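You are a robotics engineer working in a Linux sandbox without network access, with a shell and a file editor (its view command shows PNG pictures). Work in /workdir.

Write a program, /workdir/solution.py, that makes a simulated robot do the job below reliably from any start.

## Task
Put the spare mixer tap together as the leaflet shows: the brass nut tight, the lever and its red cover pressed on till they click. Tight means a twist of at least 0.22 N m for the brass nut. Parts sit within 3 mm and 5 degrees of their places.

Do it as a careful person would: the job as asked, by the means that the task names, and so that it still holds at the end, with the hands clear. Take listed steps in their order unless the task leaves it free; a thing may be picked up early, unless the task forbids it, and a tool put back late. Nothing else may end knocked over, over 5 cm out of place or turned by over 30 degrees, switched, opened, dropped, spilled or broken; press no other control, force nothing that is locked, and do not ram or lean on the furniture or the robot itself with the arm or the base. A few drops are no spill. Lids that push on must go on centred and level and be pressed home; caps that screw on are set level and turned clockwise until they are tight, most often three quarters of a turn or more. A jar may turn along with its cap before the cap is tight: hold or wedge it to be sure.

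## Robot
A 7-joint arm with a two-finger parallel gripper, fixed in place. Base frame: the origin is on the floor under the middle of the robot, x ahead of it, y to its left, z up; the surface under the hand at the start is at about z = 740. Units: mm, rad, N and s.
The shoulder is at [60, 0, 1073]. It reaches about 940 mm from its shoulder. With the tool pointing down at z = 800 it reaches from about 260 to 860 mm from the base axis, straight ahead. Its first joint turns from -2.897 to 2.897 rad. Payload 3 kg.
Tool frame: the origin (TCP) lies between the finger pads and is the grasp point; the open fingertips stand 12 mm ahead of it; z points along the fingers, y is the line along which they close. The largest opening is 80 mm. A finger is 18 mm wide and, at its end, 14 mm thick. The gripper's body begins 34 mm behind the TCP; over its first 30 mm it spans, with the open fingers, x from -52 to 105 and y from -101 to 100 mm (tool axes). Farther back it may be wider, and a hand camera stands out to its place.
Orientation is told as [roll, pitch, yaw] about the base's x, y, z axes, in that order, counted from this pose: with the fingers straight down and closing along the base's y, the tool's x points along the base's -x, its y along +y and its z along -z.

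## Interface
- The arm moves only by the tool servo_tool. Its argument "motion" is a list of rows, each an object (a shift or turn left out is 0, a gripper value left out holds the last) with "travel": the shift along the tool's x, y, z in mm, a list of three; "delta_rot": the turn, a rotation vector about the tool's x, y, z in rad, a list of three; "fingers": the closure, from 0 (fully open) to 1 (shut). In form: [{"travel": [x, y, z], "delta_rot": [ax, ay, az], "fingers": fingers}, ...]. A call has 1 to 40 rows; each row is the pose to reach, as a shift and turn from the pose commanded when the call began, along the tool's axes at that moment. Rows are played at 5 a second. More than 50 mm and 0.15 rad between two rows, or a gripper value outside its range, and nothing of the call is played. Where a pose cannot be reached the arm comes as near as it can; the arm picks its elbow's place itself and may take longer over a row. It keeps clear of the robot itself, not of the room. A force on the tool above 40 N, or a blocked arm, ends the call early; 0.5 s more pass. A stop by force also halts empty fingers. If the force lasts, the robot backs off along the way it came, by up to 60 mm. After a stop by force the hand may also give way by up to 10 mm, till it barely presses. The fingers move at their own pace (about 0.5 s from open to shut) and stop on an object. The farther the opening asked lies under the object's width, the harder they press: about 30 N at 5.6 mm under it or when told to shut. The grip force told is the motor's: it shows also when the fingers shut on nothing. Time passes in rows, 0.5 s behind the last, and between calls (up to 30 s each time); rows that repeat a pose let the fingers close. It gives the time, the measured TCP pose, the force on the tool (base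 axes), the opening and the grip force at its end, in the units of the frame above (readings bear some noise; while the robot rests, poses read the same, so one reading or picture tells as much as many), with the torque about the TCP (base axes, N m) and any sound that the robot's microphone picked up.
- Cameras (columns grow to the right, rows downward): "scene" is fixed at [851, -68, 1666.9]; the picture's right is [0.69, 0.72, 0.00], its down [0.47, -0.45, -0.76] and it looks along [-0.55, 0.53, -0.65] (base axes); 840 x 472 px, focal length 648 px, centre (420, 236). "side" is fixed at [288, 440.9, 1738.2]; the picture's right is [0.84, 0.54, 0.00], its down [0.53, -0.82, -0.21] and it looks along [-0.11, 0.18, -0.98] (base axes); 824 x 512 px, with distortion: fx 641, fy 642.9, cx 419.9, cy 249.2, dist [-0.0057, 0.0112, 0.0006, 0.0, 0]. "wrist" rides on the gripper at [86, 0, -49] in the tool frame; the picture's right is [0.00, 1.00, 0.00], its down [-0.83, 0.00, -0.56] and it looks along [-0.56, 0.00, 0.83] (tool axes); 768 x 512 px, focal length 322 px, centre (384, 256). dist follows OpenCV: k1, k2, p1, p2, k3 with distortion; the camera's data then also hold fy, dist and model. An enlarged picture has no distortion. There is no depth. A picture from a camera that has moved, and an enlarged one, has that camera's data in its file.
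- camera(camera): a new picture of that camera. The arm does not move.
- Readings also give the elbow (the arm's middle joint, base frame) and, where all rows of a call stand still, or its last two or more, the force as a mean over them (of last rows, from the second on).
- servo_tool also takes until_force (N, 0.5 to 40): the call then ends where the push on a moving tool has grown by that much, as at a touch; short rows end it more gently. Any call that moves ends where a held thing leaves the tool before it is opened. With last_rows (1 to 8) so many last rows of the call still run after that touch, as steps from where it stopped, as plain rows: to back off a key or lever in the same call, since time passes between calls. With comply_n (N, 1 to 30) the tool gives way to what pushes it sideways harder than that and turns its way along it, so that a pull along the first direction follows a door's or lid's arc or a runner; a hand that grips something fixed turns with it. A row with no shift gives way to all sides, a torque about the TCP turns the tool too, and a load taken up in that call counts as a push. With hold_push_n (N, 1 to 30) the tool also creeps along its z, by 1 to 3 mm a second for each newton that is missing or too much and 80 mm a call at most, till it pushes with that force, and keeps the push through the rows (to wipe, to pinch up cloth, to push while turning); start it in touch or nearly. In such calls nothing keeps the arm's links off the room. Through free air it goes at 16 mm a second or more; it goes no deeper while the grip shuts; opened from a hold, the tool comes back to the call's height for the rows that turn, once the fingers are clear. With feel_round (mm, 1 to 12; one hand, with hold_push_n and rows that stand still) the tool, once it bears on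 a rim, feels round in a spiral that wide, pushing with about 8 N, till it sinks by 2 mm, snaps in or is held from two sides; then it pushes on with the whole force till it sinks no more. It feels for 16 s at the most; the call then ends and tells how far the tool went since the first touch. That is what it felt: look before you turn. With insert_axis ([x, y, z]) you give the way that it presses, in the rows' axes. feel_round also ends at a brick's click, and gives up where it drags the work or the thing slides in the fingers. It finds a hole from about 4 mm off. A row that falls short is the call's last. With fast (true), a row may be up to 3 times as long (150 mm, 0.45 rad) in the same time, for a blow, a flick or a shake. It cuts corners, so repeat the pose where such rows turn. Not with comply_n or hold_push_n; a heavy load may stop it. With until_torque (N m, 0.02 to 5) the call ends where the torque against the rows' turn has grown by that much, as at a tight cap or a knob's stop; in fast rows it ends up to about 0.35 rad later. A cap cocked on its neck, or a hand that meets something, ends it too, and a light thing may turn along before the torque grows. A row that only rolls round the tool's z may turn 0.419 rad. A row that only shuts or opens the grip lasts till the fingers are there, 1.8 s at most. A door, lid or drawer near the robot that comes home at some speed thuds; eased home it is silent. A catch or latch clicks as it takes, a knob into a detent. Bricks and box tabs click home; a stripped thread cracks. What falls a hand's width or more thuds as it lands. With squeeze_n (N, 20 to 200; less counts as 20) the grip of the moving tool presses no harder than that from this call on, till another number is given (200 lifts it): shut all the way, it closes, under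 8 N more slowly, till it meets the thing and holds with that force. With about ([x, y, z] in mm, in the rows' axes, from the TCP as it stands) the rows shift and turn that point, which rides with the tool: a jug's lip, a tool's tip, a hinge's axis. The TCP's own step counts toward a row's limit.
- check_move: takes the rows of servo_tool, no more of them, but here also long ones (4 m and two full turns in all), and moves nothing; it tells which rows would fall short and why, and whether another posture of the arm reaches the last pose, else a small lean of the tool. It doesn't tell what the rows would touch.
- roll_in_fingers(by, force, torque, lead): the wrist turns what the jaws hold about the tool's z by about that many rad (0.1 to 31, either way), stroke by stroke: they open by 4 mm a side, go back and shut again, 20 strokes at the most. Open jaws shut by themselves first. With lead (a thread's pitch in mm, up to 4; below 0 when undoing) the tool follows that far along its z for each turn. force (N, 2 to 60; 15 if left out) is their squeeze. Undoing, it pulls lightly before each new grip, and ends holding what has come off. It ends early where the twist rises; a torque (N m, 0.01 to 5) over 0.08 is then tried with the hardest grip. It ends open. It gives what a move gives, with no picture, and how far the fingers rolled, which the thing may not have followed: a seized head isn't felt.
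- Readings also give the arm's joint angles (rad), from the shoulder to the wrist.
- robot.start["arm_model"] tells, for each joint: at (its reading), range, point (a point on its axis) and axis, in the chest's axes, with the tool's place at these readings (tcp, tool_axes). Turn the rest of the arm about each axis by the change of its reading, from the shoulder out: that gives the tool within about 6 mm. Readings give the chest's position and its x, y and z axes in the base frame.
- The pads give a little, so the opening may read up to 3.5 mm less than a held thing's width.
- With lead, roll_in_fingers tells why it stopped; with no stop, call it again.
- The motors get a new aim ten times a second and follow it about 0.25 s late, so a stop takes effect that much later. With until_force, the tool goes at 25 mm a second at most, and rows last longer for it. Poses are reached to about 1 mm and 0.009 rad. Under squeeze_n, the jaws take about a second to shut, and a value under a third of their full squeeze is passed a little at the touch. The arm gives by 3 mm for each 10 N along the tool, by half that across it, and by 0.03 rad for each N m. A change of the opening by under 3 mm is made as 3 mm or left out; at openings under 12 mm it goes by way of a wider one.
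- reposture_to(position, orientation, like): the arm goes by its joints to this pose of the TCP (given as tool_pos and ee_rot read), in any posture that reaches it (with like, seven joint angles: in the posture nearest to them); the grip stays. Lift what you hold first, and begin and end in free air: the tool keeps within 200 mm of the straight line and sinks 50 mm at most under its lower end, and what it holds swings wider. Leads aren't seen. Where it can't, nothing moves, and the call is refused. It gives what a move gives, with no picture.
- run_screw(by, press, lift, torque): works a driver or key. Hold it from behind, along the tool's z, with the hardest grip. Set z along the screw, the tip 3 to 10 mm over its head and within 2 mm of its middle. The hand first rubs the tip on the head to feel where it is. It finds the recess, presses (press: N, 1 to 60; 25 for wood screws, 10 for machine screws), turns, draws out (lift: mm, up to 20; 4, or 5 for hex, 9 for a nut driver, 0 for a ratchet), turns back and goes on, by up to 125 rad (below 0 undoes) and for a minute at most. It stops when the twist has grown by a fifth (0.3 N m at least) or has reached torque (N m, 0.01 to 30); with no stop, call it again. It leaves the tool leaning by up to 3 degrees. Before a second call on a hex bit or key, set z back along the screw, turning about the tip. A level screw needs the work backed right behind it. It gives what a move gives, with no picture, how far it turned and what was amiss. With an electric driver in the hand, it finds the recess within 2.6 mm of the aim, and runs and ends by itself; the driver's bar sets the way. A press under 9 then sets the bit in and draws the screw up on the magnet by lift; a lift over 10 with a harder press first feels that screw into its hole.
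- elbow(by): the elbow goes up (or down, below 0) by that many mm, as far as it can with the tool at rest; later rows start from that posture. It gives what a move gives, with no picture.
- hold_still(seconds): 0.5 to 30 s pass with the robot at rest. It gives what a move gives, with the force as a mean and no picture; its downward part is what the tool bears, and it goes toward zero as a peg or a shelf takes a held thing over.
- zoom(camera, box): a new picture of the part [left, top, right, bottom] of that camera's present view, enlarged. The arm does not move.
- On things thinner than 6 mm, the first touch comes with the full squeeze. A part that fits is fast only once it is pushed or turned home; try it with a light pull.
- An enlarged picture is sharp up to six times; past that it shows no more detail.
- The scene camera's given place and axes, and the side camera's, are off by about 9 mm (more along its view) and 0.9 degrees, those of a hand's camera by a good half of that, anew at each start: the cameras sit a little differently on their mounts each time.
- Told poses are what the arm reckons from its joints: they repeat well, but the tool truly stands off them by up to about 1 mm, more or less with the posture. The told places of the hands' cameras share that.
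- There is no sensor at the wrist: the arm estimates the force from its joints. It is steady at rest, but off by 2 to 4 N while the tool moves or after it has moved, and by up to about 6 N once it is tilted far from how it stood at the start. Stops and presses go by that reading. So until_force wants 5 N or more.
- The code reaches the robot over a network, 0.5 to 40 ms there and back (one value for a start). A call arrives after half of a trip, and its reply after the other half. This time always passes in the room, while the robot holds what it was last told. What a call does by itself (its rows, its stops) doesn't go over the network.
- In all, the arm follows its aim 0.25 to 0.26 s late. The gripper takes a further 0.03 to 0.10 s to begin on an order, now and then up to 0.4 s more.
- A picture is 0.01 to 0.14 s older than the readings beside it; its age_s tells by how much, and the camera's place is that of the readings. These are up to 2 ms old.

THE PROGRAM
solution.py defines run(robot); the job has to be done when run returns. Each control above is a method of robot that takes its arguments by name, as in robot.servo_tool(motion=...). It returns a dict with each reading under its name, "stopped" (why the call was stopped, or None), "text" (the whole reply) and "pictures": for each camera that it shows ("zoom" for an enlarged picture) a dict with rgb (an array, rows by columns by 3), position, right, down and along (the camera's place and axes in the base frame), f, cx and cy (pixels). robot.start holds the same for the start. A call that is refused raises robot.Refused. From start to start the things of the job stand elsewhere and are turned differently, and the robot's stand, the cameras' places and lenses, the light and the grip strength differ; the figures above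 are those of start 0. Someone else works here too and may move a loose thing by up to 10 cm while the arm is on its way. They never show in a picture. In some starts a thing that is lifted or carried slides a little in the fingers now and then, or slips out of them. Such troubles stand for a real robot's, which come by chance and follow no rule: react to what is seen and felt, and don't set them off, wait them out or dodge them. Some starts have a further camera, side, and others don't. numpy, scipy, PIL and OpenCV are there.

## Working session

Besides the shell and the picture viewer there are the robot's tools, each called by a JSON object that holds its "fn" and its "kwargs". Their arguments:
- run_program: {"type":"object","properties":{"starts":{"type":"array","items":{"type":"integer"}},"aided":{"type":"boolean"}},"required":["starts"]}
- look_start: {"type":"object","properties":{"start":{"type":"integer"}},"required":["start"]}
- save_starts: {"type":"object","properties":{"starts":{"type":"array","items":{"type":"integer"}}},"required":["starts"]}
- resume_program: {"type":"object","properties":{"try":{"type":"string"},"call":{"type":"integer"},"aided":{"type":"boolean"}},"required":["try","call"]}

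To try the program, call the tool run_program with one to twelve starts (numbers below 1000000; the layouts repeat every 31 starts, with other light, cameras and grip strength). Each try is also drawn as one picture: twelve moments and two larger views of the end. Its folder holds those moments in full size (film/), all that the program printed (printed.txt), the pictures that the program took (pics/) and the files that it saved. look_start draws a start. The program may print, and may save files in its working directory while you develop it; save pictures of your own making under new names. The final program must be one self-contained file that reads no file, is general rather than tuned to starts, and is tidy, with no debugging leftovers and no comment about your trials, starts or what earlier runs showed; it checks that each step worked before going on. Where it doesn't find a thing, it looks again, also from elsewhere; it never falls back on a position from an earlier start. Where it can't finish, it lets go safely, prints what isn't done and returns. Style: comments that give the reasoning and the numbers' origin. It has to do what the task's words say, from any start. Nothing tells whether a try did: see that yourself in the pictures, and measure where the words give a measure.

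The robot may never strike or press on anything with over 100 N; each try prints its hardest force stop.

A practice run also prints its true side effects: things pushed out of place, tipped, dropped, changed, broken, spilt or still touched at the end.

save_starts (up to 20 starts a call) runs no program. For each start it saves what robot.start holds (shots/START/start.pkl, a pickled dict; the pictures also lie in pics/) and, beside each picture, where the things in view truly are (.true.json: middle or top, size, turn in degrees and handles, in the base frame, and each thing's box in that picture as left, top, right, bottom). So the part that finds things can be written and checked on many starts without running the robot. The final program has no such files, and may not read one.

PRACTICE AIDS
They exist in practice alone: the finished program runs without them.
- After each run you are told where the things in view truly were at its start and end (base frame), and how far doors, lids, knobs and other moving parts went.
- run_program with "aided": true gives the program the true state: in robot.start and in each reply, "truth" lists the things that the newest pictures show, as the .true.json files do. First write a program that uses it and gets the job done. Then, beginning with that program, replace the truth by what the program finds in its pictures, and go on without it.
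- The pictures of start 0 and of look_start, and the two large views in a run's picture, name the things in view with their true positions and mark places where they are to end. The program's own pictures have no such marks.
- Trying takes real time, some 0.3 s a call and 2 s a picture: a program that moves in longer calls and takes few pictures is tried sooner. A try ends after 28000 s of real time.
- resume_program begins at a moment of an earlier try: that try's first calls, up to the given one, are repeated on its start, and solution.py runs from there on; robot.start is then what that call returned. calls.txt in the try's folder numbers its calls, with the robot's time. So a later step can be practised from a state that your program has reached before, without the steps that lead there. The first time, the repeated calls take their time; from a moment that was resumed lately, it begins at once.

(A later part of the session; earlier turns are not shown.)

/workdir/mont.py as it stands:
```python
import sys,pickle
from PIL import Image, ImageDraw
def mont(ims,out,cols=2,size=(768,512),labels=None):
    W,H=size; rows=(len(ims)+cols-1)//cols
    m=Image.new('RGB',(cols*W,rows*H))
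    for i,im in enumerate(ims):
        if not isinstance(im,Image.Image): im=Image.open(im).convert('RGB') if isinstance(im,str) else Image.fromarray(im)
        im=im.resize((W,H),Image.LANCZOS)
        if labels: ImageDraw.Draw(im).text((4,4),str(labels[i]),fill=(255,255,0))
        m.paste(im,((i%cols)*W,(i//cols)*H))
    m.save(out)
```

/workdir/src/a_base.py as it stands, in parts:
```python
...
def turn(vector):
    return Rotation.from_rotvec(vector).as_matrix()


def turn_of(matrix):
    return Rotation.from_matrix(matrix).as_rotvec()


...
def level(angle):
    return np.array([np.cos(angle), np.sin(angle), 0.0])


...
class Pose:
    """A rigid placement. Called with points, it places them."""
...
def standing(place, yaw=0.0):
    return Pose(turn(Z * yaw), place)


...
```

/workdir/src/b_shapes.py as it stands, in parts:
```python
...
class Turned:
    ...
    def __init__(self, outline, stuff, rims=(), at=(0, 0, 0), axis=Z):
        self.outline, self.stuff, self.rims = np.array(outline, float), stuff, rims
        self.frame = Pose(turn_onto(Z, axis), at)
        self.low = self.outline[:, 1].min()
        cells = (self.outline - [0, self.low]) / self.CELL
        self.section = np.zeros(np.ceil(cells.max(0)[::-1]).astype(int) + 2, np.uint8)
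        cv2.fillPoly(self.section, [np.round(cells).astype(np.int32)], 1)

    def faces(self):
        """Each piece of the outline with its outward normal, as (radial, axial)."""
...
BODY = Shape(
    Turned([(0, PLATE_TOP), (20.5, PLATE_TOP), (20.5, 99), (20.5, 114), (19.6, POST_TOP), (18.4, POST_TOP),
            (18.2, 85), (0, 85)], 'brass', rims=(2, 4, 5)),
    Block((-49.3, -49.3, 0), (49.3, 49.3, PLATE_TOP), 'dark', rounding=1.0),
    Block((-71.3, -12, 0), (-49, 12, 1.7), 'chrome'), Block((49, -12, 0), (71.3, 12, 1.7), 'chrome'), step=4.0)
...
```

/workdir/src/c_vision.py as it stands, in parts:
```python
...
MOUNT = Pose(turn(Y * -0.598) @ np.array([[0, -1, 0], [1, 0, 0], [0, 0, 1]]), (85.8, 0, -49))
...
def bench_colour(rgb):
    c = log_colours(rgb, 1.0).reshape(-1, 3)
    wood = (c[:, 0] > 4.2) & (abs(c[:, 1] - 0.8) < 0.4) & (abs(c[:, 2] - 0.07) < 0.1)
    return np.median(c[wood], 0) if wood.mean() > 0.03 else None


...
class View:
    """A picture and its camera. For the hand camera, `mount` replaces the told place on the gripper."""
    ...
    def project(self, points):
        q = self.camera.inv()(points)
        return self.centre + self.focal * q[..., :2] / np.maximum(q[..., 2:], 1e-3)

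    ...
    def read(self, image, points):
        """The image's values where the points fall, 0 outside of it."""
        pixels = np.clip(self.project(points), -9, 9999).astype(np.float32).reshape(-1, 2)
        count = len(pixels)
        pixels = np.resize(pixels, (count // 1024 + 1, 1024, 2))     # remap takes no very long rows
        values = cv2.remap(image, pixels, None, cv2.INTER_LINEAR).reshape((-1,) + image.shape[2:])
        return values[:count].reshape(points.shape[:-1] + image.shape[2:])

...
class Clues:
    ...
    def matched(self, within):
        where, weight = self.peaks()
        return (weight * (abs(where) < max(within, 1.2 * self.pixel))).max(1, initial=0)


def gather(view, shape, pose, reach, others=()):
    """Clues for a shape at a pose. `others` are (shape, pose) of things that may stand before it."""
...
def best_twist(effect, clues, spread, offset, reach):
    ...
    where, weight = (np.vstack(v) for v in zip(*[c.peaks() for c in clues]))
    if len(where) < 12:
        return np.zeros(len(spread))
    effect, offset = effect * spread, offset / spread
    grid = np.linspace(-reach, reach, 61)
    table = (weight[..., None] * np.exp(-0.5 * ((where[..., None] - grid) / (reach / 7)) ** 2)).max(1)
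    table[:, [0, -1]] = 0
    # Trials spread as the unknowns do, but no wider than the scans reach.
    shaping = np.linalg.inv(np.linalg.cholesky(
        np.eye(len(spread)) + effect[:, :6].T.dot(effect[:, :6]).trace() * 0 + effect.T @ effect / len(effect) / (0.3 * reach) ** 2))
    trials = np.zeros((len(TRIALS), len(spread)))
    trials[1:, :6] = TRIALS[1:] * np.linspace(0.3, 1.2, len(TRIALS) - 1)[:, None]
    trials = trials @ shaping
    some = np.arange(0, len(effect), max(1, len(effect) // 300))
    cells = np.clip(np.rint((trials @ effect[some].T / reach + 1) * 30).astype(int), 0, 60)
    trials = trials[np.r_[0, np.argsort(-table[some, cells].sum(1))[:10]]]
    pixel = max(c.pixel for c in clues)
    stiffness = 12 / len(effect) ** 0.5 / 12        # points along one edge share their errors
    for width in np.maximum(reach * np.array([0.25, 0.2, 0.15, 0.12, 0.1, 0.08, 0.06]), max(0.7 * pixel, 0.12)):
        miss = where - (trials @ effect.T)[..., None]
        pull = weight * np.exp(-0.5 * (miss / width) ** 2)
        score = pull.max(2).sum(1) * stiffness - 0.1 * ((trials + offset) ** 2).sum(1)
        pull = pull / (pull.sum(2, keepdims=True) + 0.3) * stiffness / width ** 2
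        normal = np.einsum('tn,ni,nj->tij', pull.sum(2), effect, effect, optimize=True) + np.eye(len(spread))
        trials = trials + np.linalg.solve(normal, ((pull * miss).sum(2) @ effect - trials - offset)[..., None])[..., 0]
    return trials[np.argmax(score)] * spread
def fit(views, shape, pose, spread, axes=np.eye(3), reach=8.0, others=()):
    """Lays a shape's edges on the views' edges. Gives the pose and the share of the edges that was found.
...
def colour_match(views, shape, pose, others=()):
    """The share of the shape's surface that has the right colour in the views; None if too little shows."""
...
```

View /workdir/start0/pics/000_scene.png

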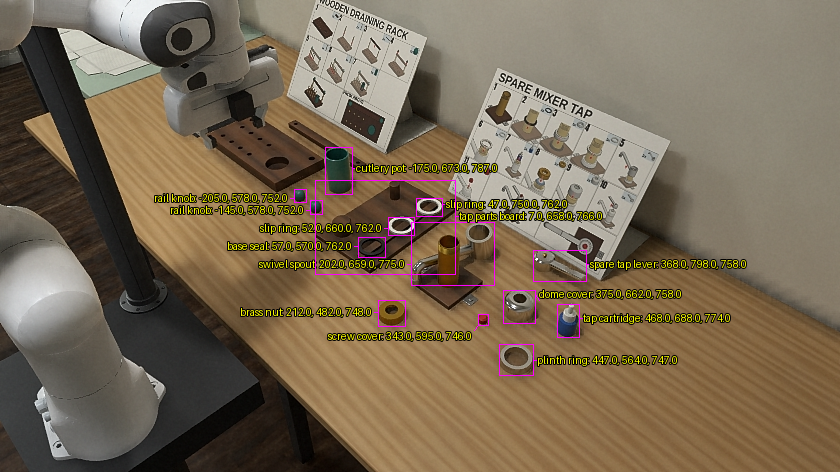

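View /workdir/start0/pics/000_wrist.png

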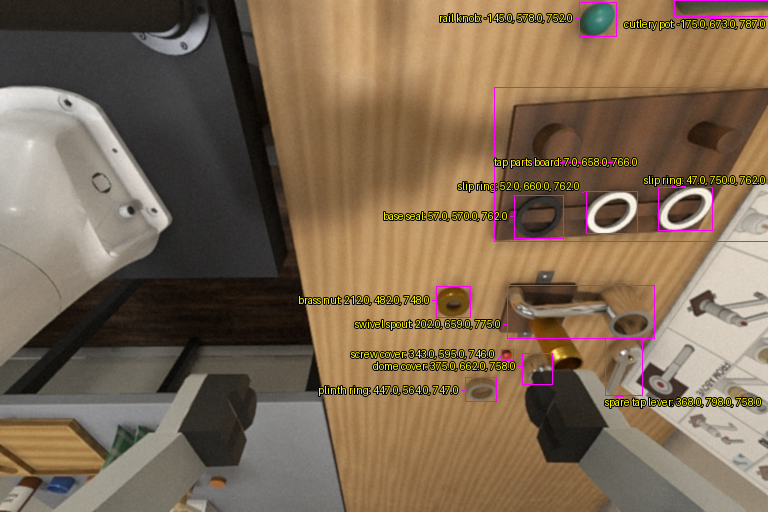

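```bash
cd /workdir; cat tab.py; python tab.py | head -150; ls shots/0 shots/0/pics; cat shots/0/pics/*scene.true.json | head -c 2500; cat src/e3.py
```

```text
import pickle,json,glob,sys
import numpy as np
for s in range(16):
    st=pickle.load(open(f'shots/{s}/start.pkl','rb'))
    th={}
    for f in glob.glob(f'shots/{s}/pics/*.true.json'):
        for t in json.load(open(f))['things']:
            th[(t['name'],tuple(t['centre']))]=t
    print('==',s,list(st['pictures']),st['tool_pos'],st['ee_rot'],'scene',np.round(st['pictures']['scene']['position']), 'chest',st['chest position'], 'wf',st['pictures']['wrist']['f'],st['pictures']['wrist'].get('dist'))
    o=[]
    for (n,c),t in sorted(th.items()):
        if n in('swivel spout','tap parts board','cutlery pot'):
            o.append(f"{n.split()[-1]} {[int(x) for x in c]} y{t['yaw']:.0f} t{t['tilt']} z{t['foot_top_z']}")
        elif n in ('brass nut','dome cover','plinth ring','screw cover','spare tap lever','tap cartridge','base seal','slip ring'):
            o.append(f"{n.split()[0] if n!='tap cartridge' else 'cart'} {[int(x) for x in c]}"+(f" TILT{t['tilt']}" if t['tilt'] else '')+(f" y{t['yaw']:.0f}" if 'lever' in n else ''))
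        elif n!='rail knob': o.append(n)
    print('   ','; '.join(o))
print(st.keys()); print(st['pictures']['wrist'].keys())
== 0 ['scene', 'wrist', 'side'] [-49.6, 376.6, 1080.2] [-0.002, 0.0, -0.002] scene [ 851.  -68. 1667.] chest [-0.1, -0.1, 1073.1] wf 321.9 None
    base [57, 570, 762]; brass [212, 482, 748]; pot [-175, 673, 787] y0 t0 z[740.0, 835.0]; dome [375, 662, 758]; plinth [447, 564, 747]; screw [343, 595, 746]; slip [47, 750, 762]; slip [52, 660, 762]; spare [368, 798, 758] y177; spout [202, 659, 775] y82 t11 z[711.0, 839.0]; cart [468, 688, 774]; board [7, 658, 766] y3 t0 z[740.0, 792.0]
== 1 ['scene', 'wrist', 'side'] [202.5, 368.9, 1077.0] [-0.002, 0.0, -0.002] scene [ 717.  320. 1534.] chest [-0.2, 0.1, 1073.0] wf 321.9 None
    base [25, 580, 762]; brass [158, 723, 748]; dome [276, 702, 758]; plinth [135, 499, 747]; screw [230, 783, 746]; slip [9, 759, 762]; slip [17, 670, 762]; spare [405, 734, 758] y-143; spout [-139, 532, 760] y121 t90 z[722.0, 798.0]; cart [433, 586, 774]
== 2 ['scene', 'wrist', 'side'] [341.9, 443.2, 1037.9] [0.0, 0.0, 0.0] scene [-347.  147. 1492.] chest [0.0, -0.1, 1072.9] wf 321.9 None
    base [38, 625, 762]; brass [152, 561, 748]; dome [435, 620, 758]; plinth [166, 794, 747]; screw [321, 739, 746]; slip [-19, 795, 762]; slip [10, 710, 762]; spare [427, 729, 758] y-125; spout [-131, 570, 760] y125 t90 z[722.0, 798.0]; cart [336, 553, 774]
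== 3 ['scene', 'wrist', 'side'] [395.8, 280.7, 1052.1] [0.0, 0.0, 0.0] scene [  80. -944. 1641.] chest [0.0, 0.1, 1072.9] wf 321.9 None
    base [478, 79, 762]; brass [591, -271, 748]; pot [673, 275, 787] y-90 t0 z[740.0, 835.0]; dome [508, -83, 758]; plinth [659, -356, 747]; rack base; screw [535, -207, 746]; slip [566, 61, 762]; slip [654, 42, 762]; spare [441, -343, 758] y-101; spout [568, 152, 797] y168 t0 z[752.0, 842.0]; cart [414, -131, 774]; board [575, 105, 766] y-102 t0 z[740.0, 792.0]
== 4 ['scene', 'wrist', 'side'] [382.4, -2.6, 1104.0] [0.004, 0.0, 0.002] scene [ 171.  505. 1438.] chest [0.1, -0.1, 1073.1] wf 321.9 None
    base [544, 182, 762]; brass [783, 21, 748]; dome [556, -71, 758]; plinth [834, -87, 747]; screw [483, -172, 746]; slip [632, 201, 762]; slip [720, 220, 762]; spare [686, -210, 758] y60; spout [467, 160, 771] y98 t15 z[701.0, 841.0]; cart [782, -188, 774]
== 5 ['scene', 'wrist', 'side'] [-192.1, 362.8, 1139.4] [0.0, 0.0, 0.0] scene [-279.  326. 1687.] chest [0.1, -0.2, 1073.0] wf 321.9 None
    base [38, 566, 762]; brass [287, 784, 748]; dome [448, 587, 758]; plinth [431, 748, 747]; screw [372, 705, 746]; slip [19, 745, 762]; slip [28, 655, 762]; spare [262, 704, 758] y11; spout [232, 473, 771] y171 t15 z[701.0, 841.0]; cart [518, 614, 774]
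== 6 ['scene', 'wrist', 'side'] [288.2, 480.3, 1112.4] [0.002, -0.002, 0.0] scene [ 843.  -34. 1390.] chest [-0.1, -0.0, 1073.0] wf 321.9 None
    base [83, 575, 762]; brass [213, 727, 748]; dome [329, 371, 758]; plinth [306, 482, 747]; screw [526, 713, 746]; slip [89, 665, 762]; slip [96, 754, 762]; spare [435, 588, 758] y7; spout [296, 476, 771] y172 t15 z[701.0, 841.0]; cart [416, 721, 774]
== 7 ['scene', 'wrist', 'side'] [369.4, 386.9, 1082.7] [-0.002, 0.002, 0.0] scene [-183.  680. 1519.] chest [0.1, -0.1, 1073.0] wf 321.9 None
    base [310, 495, 762]; brass [580, 565, 748]; dome [650, 454, 758]; plinth [724, 373, 747]; screw [772, 465, 746]; slip [358, 571, 762]; slip [406, 647, 762]; spare [568, 352, 758] y116; spout [246, 581, 786] y76 t12 z[721.0, 852.0]; cart [562, 193, 774]; board [320, 595, 766] y-32 t0 z[740.0, 792.0]
== 8 ['scene', 'wrist', 'side'] [-70.0, 415.6, 1087.3] [0.0, 0.0, 0.0] scene [ 573.  374. 1621.] chest [-0.1, 0.0, 1072.9] wf 321.9 None
    base [57, 564, 762]; brass [302, 733, 748]; dome [386, 530, 758]; plinth [188, 516, 747]; screw [292, 795, 746]; slip [35, 743, 762]; slip [46, 654, 762]; spare [270, 534, 758] y92; spout [-120, 689, 773] y-85 t25 z[696.0, 849.0]; cart [389, 628, 774]; board [1, 648, 766] y7 t0 z[740.0, 792.0]
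== 9 ['scene', 'wrist', 'side'] [228.7, 479.0, 1072.5] [0.003, -0.004, 0.004] scene [-259.  295. 1599.] chest [-0.1, -0.1, 1073.0] wf 321.9 None
    base [26, 540, 762]; brass [200, 472, 748]; dome [258, 765, 758]; plinth [355, 762, 747]; screw [540, 727, 746]; slip [37, 629, 762]; slip [48, 719, 762]; spare [459, 633, 758] y97; spout [-54, 624, 797] y-97 t0 z[752.0, 842.0]; cart [147, 704, 774]; board [-8, 635, 766] y-7 t0 z[740.0, 792.0]
== 10 ['scene', 'wrist', 'side'] [153.3, 348.2, 1039.8] [0.0, 0.0, 0.0] scene [ 821.  138. 1380.] chest [-0.1, 0.0, 1072.8] wf 321.9 None
    base [96, 583, 762]; brass [601, 563, 748]; dome [381, 735, 758]; plinth [479, 674, 747]; screw [201, 837, 746]; slip [110, 672, 762]; slip [123, 761, 762]; spare [254, 539, 758] y-43; spout [-20, 625, 779] y74 t20 z[701.0, 857.0]; cart [273, 832, 774]; board [65, 679, 766] y-9 t0 z[740.0, 792.0]
== 11 ['scene', 'wrist', 'side'] [290.4, 468.9, 1066.7] [0.0, 0.0, 0.0] scene [ 558. -386. 1411.] chest [0.1, -0.2, 1073.0] wf 321.9 None
    base [351, 474, 762]; brass [492, 271, 748]; pot [281, 741, 787] y-45 t0 z[740.0, 835.0]; dome [646, 356, 758]; plinth [795, 196, 747]; screw [606, 461, 746]; slip [418, 534, 762]; slip [485, 594, 762]; spare [742, 317, 758] y62; spout [293, 601, 779] y29 t20 z[701.0, 857.0]; cart [412, 327, 774]; board [388, 568, 766] y-48 t0 z[740.0, 792.0]
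== 12 ['scene', 'wrist', 'side'] [-85.2, 440.9, 1136.3] [0.002, 0.0, -0.002] scene [ 913.  -43. 1702.] chest [0.2, 0.0, 1073.1] wf 321.9 None
    base [-2, 526, 762]; brass [335, 606, 748]; pot [-225, 673, 787] y0 t0 z[740.0, 835.0]; dome [486, 595, 758]; plinth [332, 434, 747]; screw [324, 777, 746]; slip [11, 615, 762]; slip [24, 704, 762]; spare [181, 508, 758] y16; spout [-155, 545, 760] y122 t90 z[722.0, 798.0]; cart [242, 730, 774]; board [-34, 621, 766] y-8 t0 z[740.0, 792.0]
== 13 ['scene', 'wrist', 'side'] [79.4, 374.0, 1078.5] [0.0, 0.0, 0.0] scene [ 716. -111. 1607.] chest [-0.2, 0.1, 1073.0] wf 321.9 None
    base [285, 604, 762]; brass [553, 573, 748]; dome [408, 335, 758]; plinth [591, 466, 747]; screw [432, 260, 746]; slip [358, 656, 762]; slip [432, 708, 762]; spare [752, 358, 758] y-5; spout [300, 847, 760] y-135 t90 z[722.0, 798.0]; cart [690, 270, 774]
== 14 ['scene', 'wrist', 'side'] [356.3, 144.4, 1079.3] [0.0, 0.002, 0.0] scene [ 333.  670. 1478.] chest [0.2, 0.2, 1073.2] wf 321.9 None
    base [565, 104, 762]; brass [693, -292, 748]; dome [751, -1, 758]; plinth [732, -129, 747]; screw [511, -120, 746]; slip [655, 100, 762]; slip [745, 95, 762]; spare [902, -251, 758] y153; spout [699, 236, 779] y-145 t20 z[701.0, 857.0]; cart [603, -301, 774]; board [657, 145, 766] y-93 t0 z[740.0, 792.0]
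== 15 ['scene', 'wrist', 'side'] [311.2, 465.3, 1108.7] [0.0, 0.0, 0.0] scene [ 806. -542. 1775.] chest [0.1, -0.1, 1072.9] wf 321.9 None
    base [433, 482, 762]; brass [719, 378, 748]; pot [317, 706, 787] y-45 t0 z[740.0, 835.0]; dome [611, 133, 758]; plinth [699, 257, 747]; screw [721, 465, 746]; slip [494, 548, 762]; slip [556, 614, 762]; spare [842, 205, 758] y52; spout [428, 331, 771] y-65 t15 z[701.0, 841.0]; cart [632, 471, 774]; board [461, 579, 766] y-43 t0 z[740.0, 792.0]
dict_keys(['stopped', 'text', 'clock', 'tool_pos', 'ee_rot', 'wrist_force', 'wrist_torque', 'gripper_width', 'gripper_force', 'joint angles', 'elbow', 'chest position', 'chest axes', 'pictures', 'arm_model'])
dict_keys(['position', 'right', 'down', 'along', 'f', 'cx', 'cy', 'age_s', 'rgb'])
shots/0:
pics
start.pkl

shots/0/pics:
000_scene.json
000_scene.png
000_scene.true.json
000_side.json
000_side.png
000_side.true.json
000_wrist.json
000_wrist.png
000_wrist.true.json
{"time_s": 0.0, "things": [{"name": "base seal", "centre": [57.0, 570.0, 762.0], "size": [57.0, 57.0, 5.0], "yaw": 3.0, "tilt": 0, "foot_top_z": [760.0, 765.0], "box": [358, 237, 385, 257]}, {"name": "plinth ring", "centre": [447.0, 564.0, 747.0], "size": [59.0, 59.0, 14.0], "yaw": 13.0, "tilt": 0, "foot_top_z": [740.0, 754.0], "box": [499, 344, 533, 375]}, {"name": "slip ring", "centre": [52.0, 660.0, 762.0], "size": [56.0, 56.0, 5.0], "yaw": 3.0, "tilt": 0, "foot_top_z": [760.0, 765.0], "box": [388, 217, 414, 235]}, {"name": "swivel spout", "centre": [202.0, 659.0, 775.0], "size": [202.0, 55.0, 90.0], "yaw": 82.0, "tilt": 11, "foot_top_z": [711.0, 839.0], "box": [411, 222, 494, 285]}, {"name": "slip ring", "centre": [47.0, 750.0, 762.0], "size": [56.0, 56.0, 5.0], "yaw": 3.0, "tilt": 0, "foot_top_z": [760.0, 765.0], "box": [416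, 198, 442, 216]}, {"name": "tap cartridge", "centre": [468.0, 688.0, 774.0], "size": [35.0, 34.0, 68.0], "yaw": -149.0, "tilt": 0, "foot_top_z": [740.0, 808.0], "box": [557, 304, 579, 337]}, {"name": "dome cover", "centre": [375.0, 662.0, 758.0], "size": [58.0, 58.0, 36.0], "yaw": -22.0, "tilt": 0, "foot_top_z": [740.0, 776.0], "box": [503, 290, 535, 323]}, {"name": "brass nut", "centre": [212.0, 482.0, 748.0], "size": [50.0, 50.0, 17.0], "yaw": -83.0, "tilt": 0, "foot_top_z": [740.0, 757.0], "box": [378, 300, 405, 326]}, {"name": "spare tap lever", "centre": [368.0, 798.0, 758.0], "size": [119.0, 43.0, 36.0], "yaw": 177.0, "tilt": 0, "foot_top_z": [740.0, 776.0], "box": [533, 250, 586, 281]}, {"name": "screw cover", "centre": [343.0, 595.0, 746.0], "size": [18.0, 18.0, 13.0], "yaw": -159.0, "tilt": 0, "foot_top_z": [740.0, 753.0], "box": [478, 314, 488, 325]}, {"name": "rail knob", "centre": [-145.0, 578.0, 752.0], "size": [24.0, 23.0, 25.0], "yaw": 0.0, "tilt": 0, "foot_top_z": [740.0, 765.0], "box": [310, 200, 322, 214]}, {"name": "rail knob", "centre": [-205.0, 578.0, 752.0], "size": [24.0, 23.0, 25.0], "yaw": 0.0, "tilt": 0, "foot_top_z": [740.0, 765.0], "box": [294, 189, 306, 202]}, {"name": "tap parts board", "centre": [7.0, 658.0, 766.0], "size": [170.0, 270.0, 52.0], "yaw": 3.0, "tilt": 0, "foot_top_z": [740.0, 792.0], "box": [315, 180, 455, 274]}, {"name": "cutlery pot", "centre": [-175.0, 673.0, 787.0], "size": [55.0, 55.0, 95.0], "yaw": 0.0, "tilt": 0, "foot_top_z": [740.0, 835.0], "box": [325, 147, 352, 194]}]}def run(robot):
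    x=X(robot); t0=time.time()
    x.go([400,450,900],down(1.0))
    x.pic([130,330,400,510],tag='fL80'); x.pic([368,330,638,510],tag='fR80')
    for w in (50,25):
        x.grip(1-w/80); x.pic([234,312,534,512],tag='f%d'%w)
    x.grip(1)
    x.go([400,450,765]); x.go([400,450,745],step=1.5,until_force=6); print(x.last['text'])
    x.go([400,450,900],fingers=0)
    print(time.time()-t0)
    for nm,Q,z,yaw,sq in (('nut',[200,472],757,1.3,None),('cart',[147,704],768,1.45,None),('seal',[26,540],766,1.45,None),('dome',[258,765],762,1.3,None),('plinth',[355,762],755,1.2,None)):
        Q=np.array(Q)+[0,2]
        x.go([x.p[0],x.p[1],930]); x.go([Q[0],Q[1],930],down(yaw)); x.go([Q[0],Q[1],z+55],hold=2)
        x.zoomat([Q[0],Q[1],z],42,nm+' hover')
        x.go([Q[0],Q[1],z],step=20,hold=2); p=x.p.copy()
        x.grip(1,n=6,squeeze_n=30)
        x.go(p+[0,0,60],step=20,hold=2)
        x.pic([234,312-40*(nm=='cart'),534,512-40*(nm=='cart')],tag=nm+' held')
        x.go(p+[0,0,.5],step=15); x.grip(0); x.go(p+[0,0,70])
    x.go([x.p[0],x.p[1],930]); x.go([231.3,619,930],down(1.3),hold=2); x.go([231.3,619,885],hold=2); x.pic([234,250,534,450],tag='post')
    x.grip(1); x.go([231.3,600,880]); x.go([231.3,600,855],step=1.5,until_force=6); x.go([231.3,600,930])
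    print(time.time()-t0)
    x.save()
```

```bash
cd /workdir; python - <<'E'
import re
s=open('src/c_vision.py').read()
s=s.replace("""    shaping = np.linalg.inv(np.linalg.cholesky(
        np.eye(len(spread)) + effect[:, :6].T.dot(effect[:, :6]).trace() * 0 + effect.T @ effect / len(effect) / (0.3 * reach) ** 2))
""","""    shaping = np.linalg.inv(np.linalg.cholesky(np.eye(len(spread)) + effect.T @ effect / len(effect) / (0.3 * reach) ** 2))
""").replace("12 / len(effect) ** 0.5 / 12 ","1 / len(effect) ** 0.5")
open('src/c_vision.py','w').write(s)
E
cat > h.py <<'E'
import pickle,time,glob,json,sys,os
from mont import mont
for _f in sorted(glob.glob('/workdir/src/[a-k]_*.py')): exec(compile(open(_f).read(),_f,'exec'))
np.set_printoptions(suppress=True,precision=2,linewidth=200)
def load(run): return pickle.load(open(glob.glob(f'/workdir/runs/{run}*/log.pkl')[0],'rb'))
def dots(im,uv,col=(0,255,0),r=12):
    for p in uv:
        if np.all(abs(p)<5000): cv2.circle(im,(int(round(p[0]*16)),int(round(p[1]*16))),r,col,-1,cv2.LINE_AA,4)
def overlay(view,items,im=None,gain=1):
    im=np.clip(view.rgb.astype(float)*gain,0,255).astype(np.uint8) if im is None else im
    for k,(shape,pose) in enumerate(items):
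        c=gather(view,shape,pose,1.5,[it for j,it in enumerate(items) if j!=k])
        if len(c.points):
            m=c.matched(.45); uv=view.project(c.points); dots(im,uv[m>.4],(0,255,0)); dots(im,uv[m<=.4],(255,0,0))
    return im
def mount_from_dev(he):
    he=np.array(he,float); return MOUNT@Pose(turn(he[3:]).T,he[:3])
TN={'screw cover':'red cover','swivel spout':'spout','spare tap lever':'lever','tap cartridge':'cartridge'}
E
cat > t13.py <<'E'
exec(open('h.py').read())
L=load('004'); L5=load('005')
for d in L[:3]+L5[:2]:
    cam=Pose(np.c_[d['right'],d['down'],d['along']],d['position']); m=Pose(d['R'],d['p']).inv()@cam
    print(m.t, turn_of(MOUNT.R.T@m.R)*1000)
bench=bench_colour(pickle.load(open('shots/9/start.pkl','rb'))['pictures']['wrist']['rgb']); print(bench)
mount=mount_from_dev([-.6,1.3,11.7,-.002,.002,-.007])
ims=[]
for i,nm,c,yaw in [(0,'body',(231.3,619,740),-.12),(1,'body',(231.3,619,740),-.12),(16,'cartridge',(147,704,740),0),(18,'lever',None,1.7),(20,'dome cover',(258,765,740),0),(22,'red cover',(540,727,740),0),(24,'brass nut',(200,472,740),0),(10,'spout',None,-1.69),(12,'spout',None,-1.69)]:
    v=View(L[i],bench,mount); sh=BODY if nm=='body' else SHAPES[nm]
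    if nm=='lever': c=np.array([459,633,740])+level(yaw)*38
    if nm=='spout': c=np.array([-54,624,752])+level(yaw)*73.5
    t=time.time(); p,q=fit([v],sh,standing(np.array(c)+[3,-3,0],yaw),[5,5,.5,0,0,.1 if nm in('body','lever','spout') else 0])
    print(nm,p.t-c,round(p.yaw,3),round(q,2),colour_match([v],sh,p),round(time.time()-t,2)); ims.append(overlay(v,[(sh,p)]))
mont(ims,'pics/a.png',3,(660,440))
E
python t13.py
```

```text
[ 85.17  -0.74 -48.95] [ 0.56 -1.06 -1.77]
[ 85.17  -0.74 -48.95] [ 0.48 -1.01 -1.75]
[ 85.27   0.24 -49.1 ] [-0.09 -0.04 -0.92]
[ 84.99  -0.4  -48.87] [ 0.49 -0.29 -1.86]
[ 84.96  -0.27 -48.87] [ 0.44 -0.47 -1.77]
[4.85 0.6  0.06]
body [1.55 1.38 0.07] 0.003 0.56 0.9356081485748291 0.14
body [ 1.6   1.69 -0.13] 0.001 0.61 0.9580991864204407 0.09
cartridge [1.27 1.91 0.61] 0.0 0.82 0.8428936004638672 0.07
lever [ 1.41  0.88 -0.15] 1.697 0.73 0.8398397564888 0.08
dome cover [ 0.72  2.99 -0.1 ] 0.0 0.77 0.9961268305778503 0.05
red cover [1.27 2.67 0.01] 0.0 0.82 0.9435523152351379 0.05
brass nut [ 1.48  2.76 -0.35] 0.0 0.89 0.9842773079872131 0.1
spout [-0.16  2.77  0.19] -1.69 0.65 0.9971202611923218 0.1
spout [-0.75  2.55 -0.04] -1.696 0.72 0.9462966918945312 0.14
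```

View /workdir/pics/a.png

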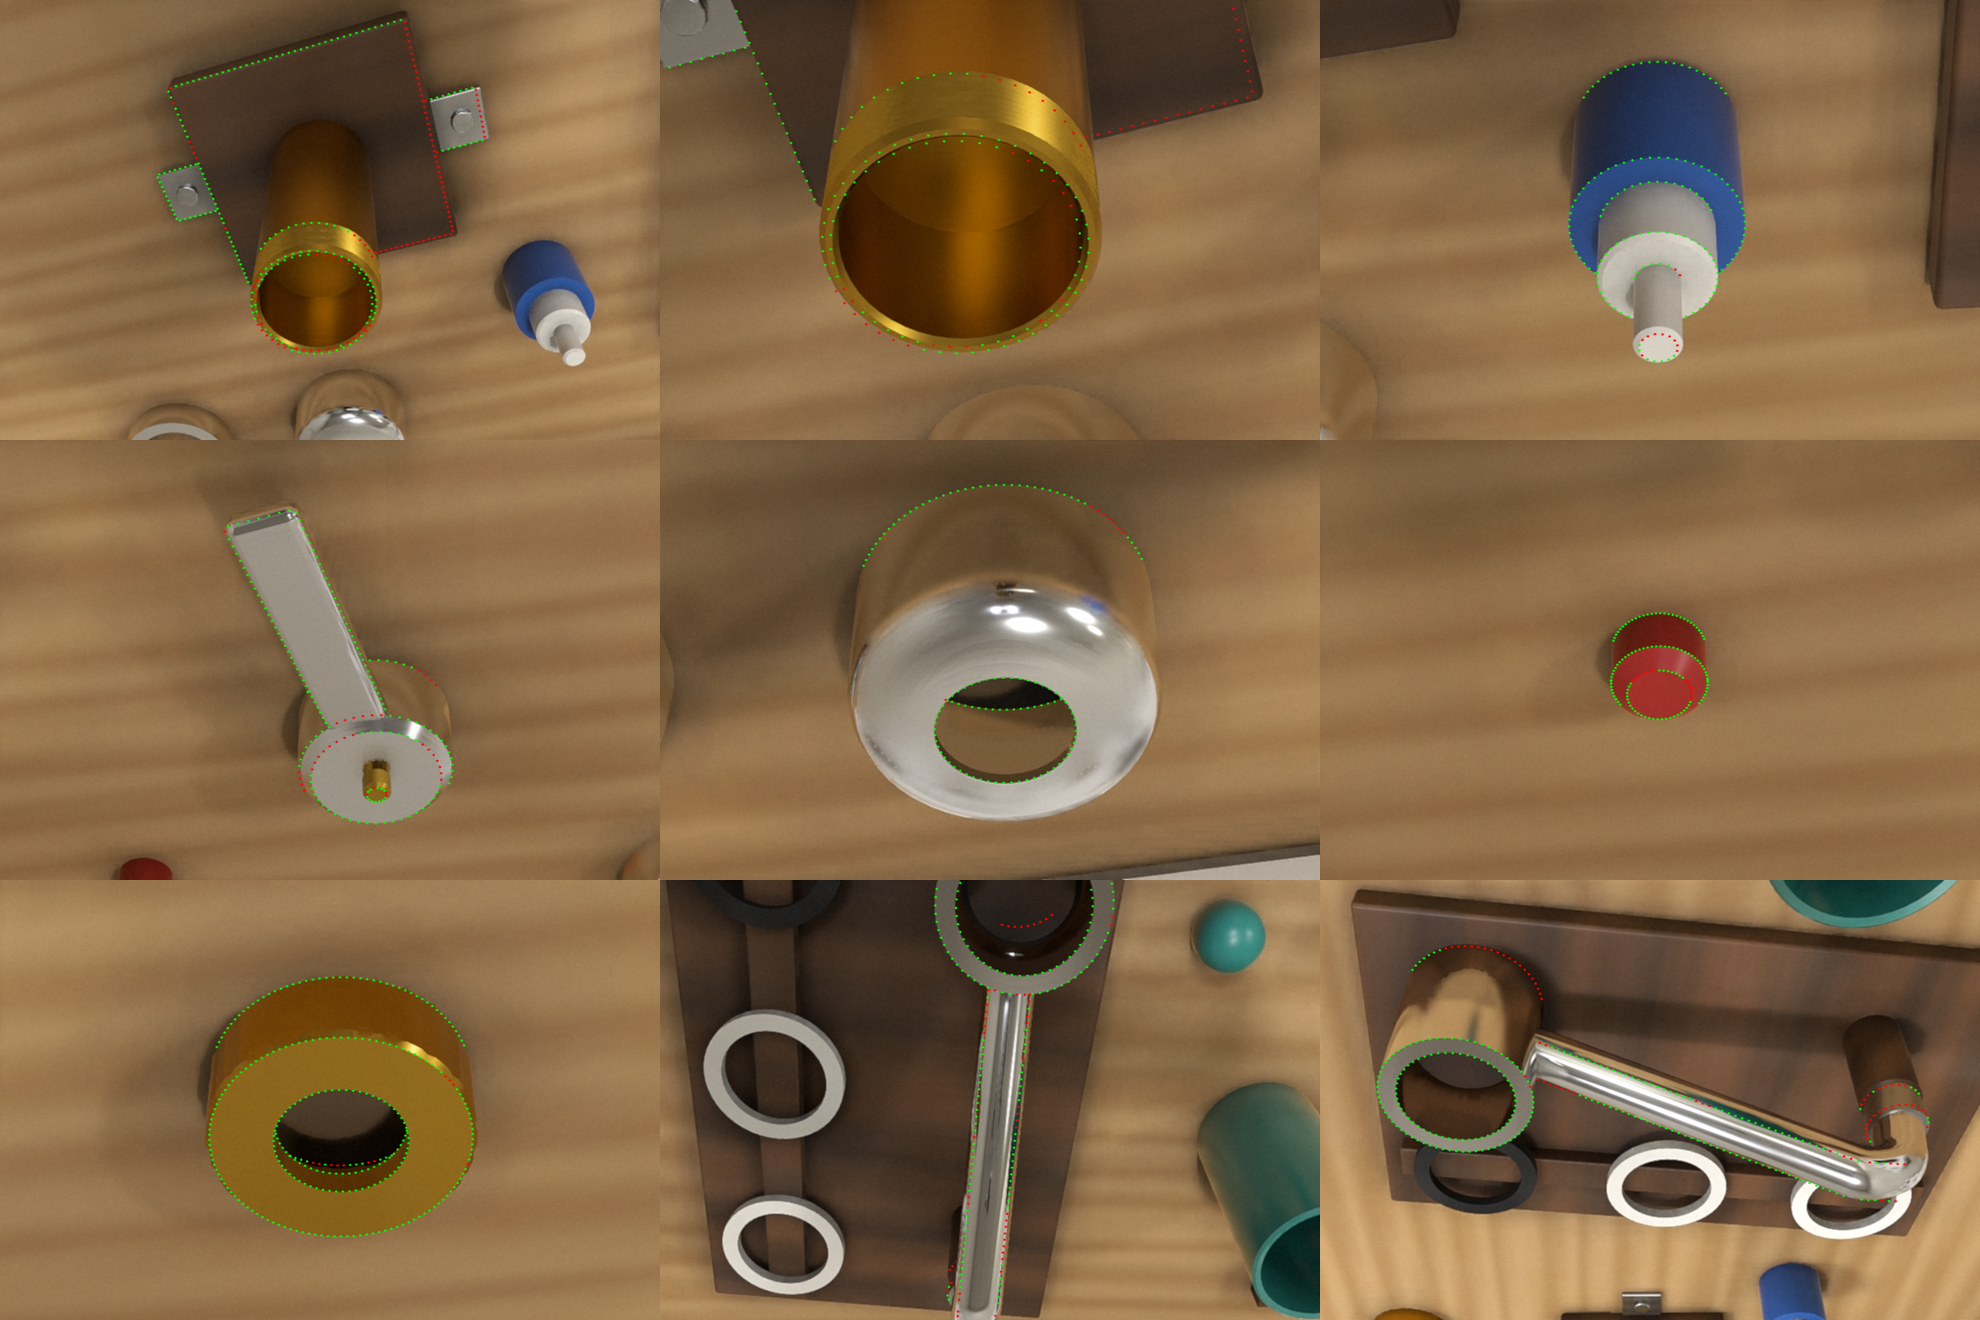

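```bash
cd /workdir; python - <<'E'
s=open('src/b_shapes.py').read()
s=s.replace("""        cv2.fillPoly(self.section, [np.round(cells).astype(np.int32)], 1)
""","""        cv2.fillPoly(self.section, [np.round(cells).astype(np.int32)], 1)
        self.section = cv2.erode(self.section, None)        # so that a grazing line of sight passes
""")
open('src/b_shapes.py','w').write(s)
E
cat > t14.py <<'E'
exec(open('h.py').read())
L=load('004'); L5=load('005')
bench=np.array([4.85,.6,.06])
mount=mount_from_dev([-.6,1.3,11.7,-.002,.002,-.007])
ims=[]
for d in (L[1],L[5],L5[14]):
    v=View(d,bench,mount); sh=BODY
    p,q=fit([v],sh,standing((232.8,620.5,740),0),[5,5,.5,0,0,.1])
    print(p.t,round(p.yaw,3),round(q,2)); ims+= [v.rgb,overlay(v,[(sh,p)])]
mont(ims,'pics/a.png',2,(960,640))
E
python t14.py
```

```text
[231.7  620.52 740.03] -0.028 0.59
[231.94 619.34 740.53] -0.001 0.71
[231.97 619.12 740.98] -0.021 0.74
```

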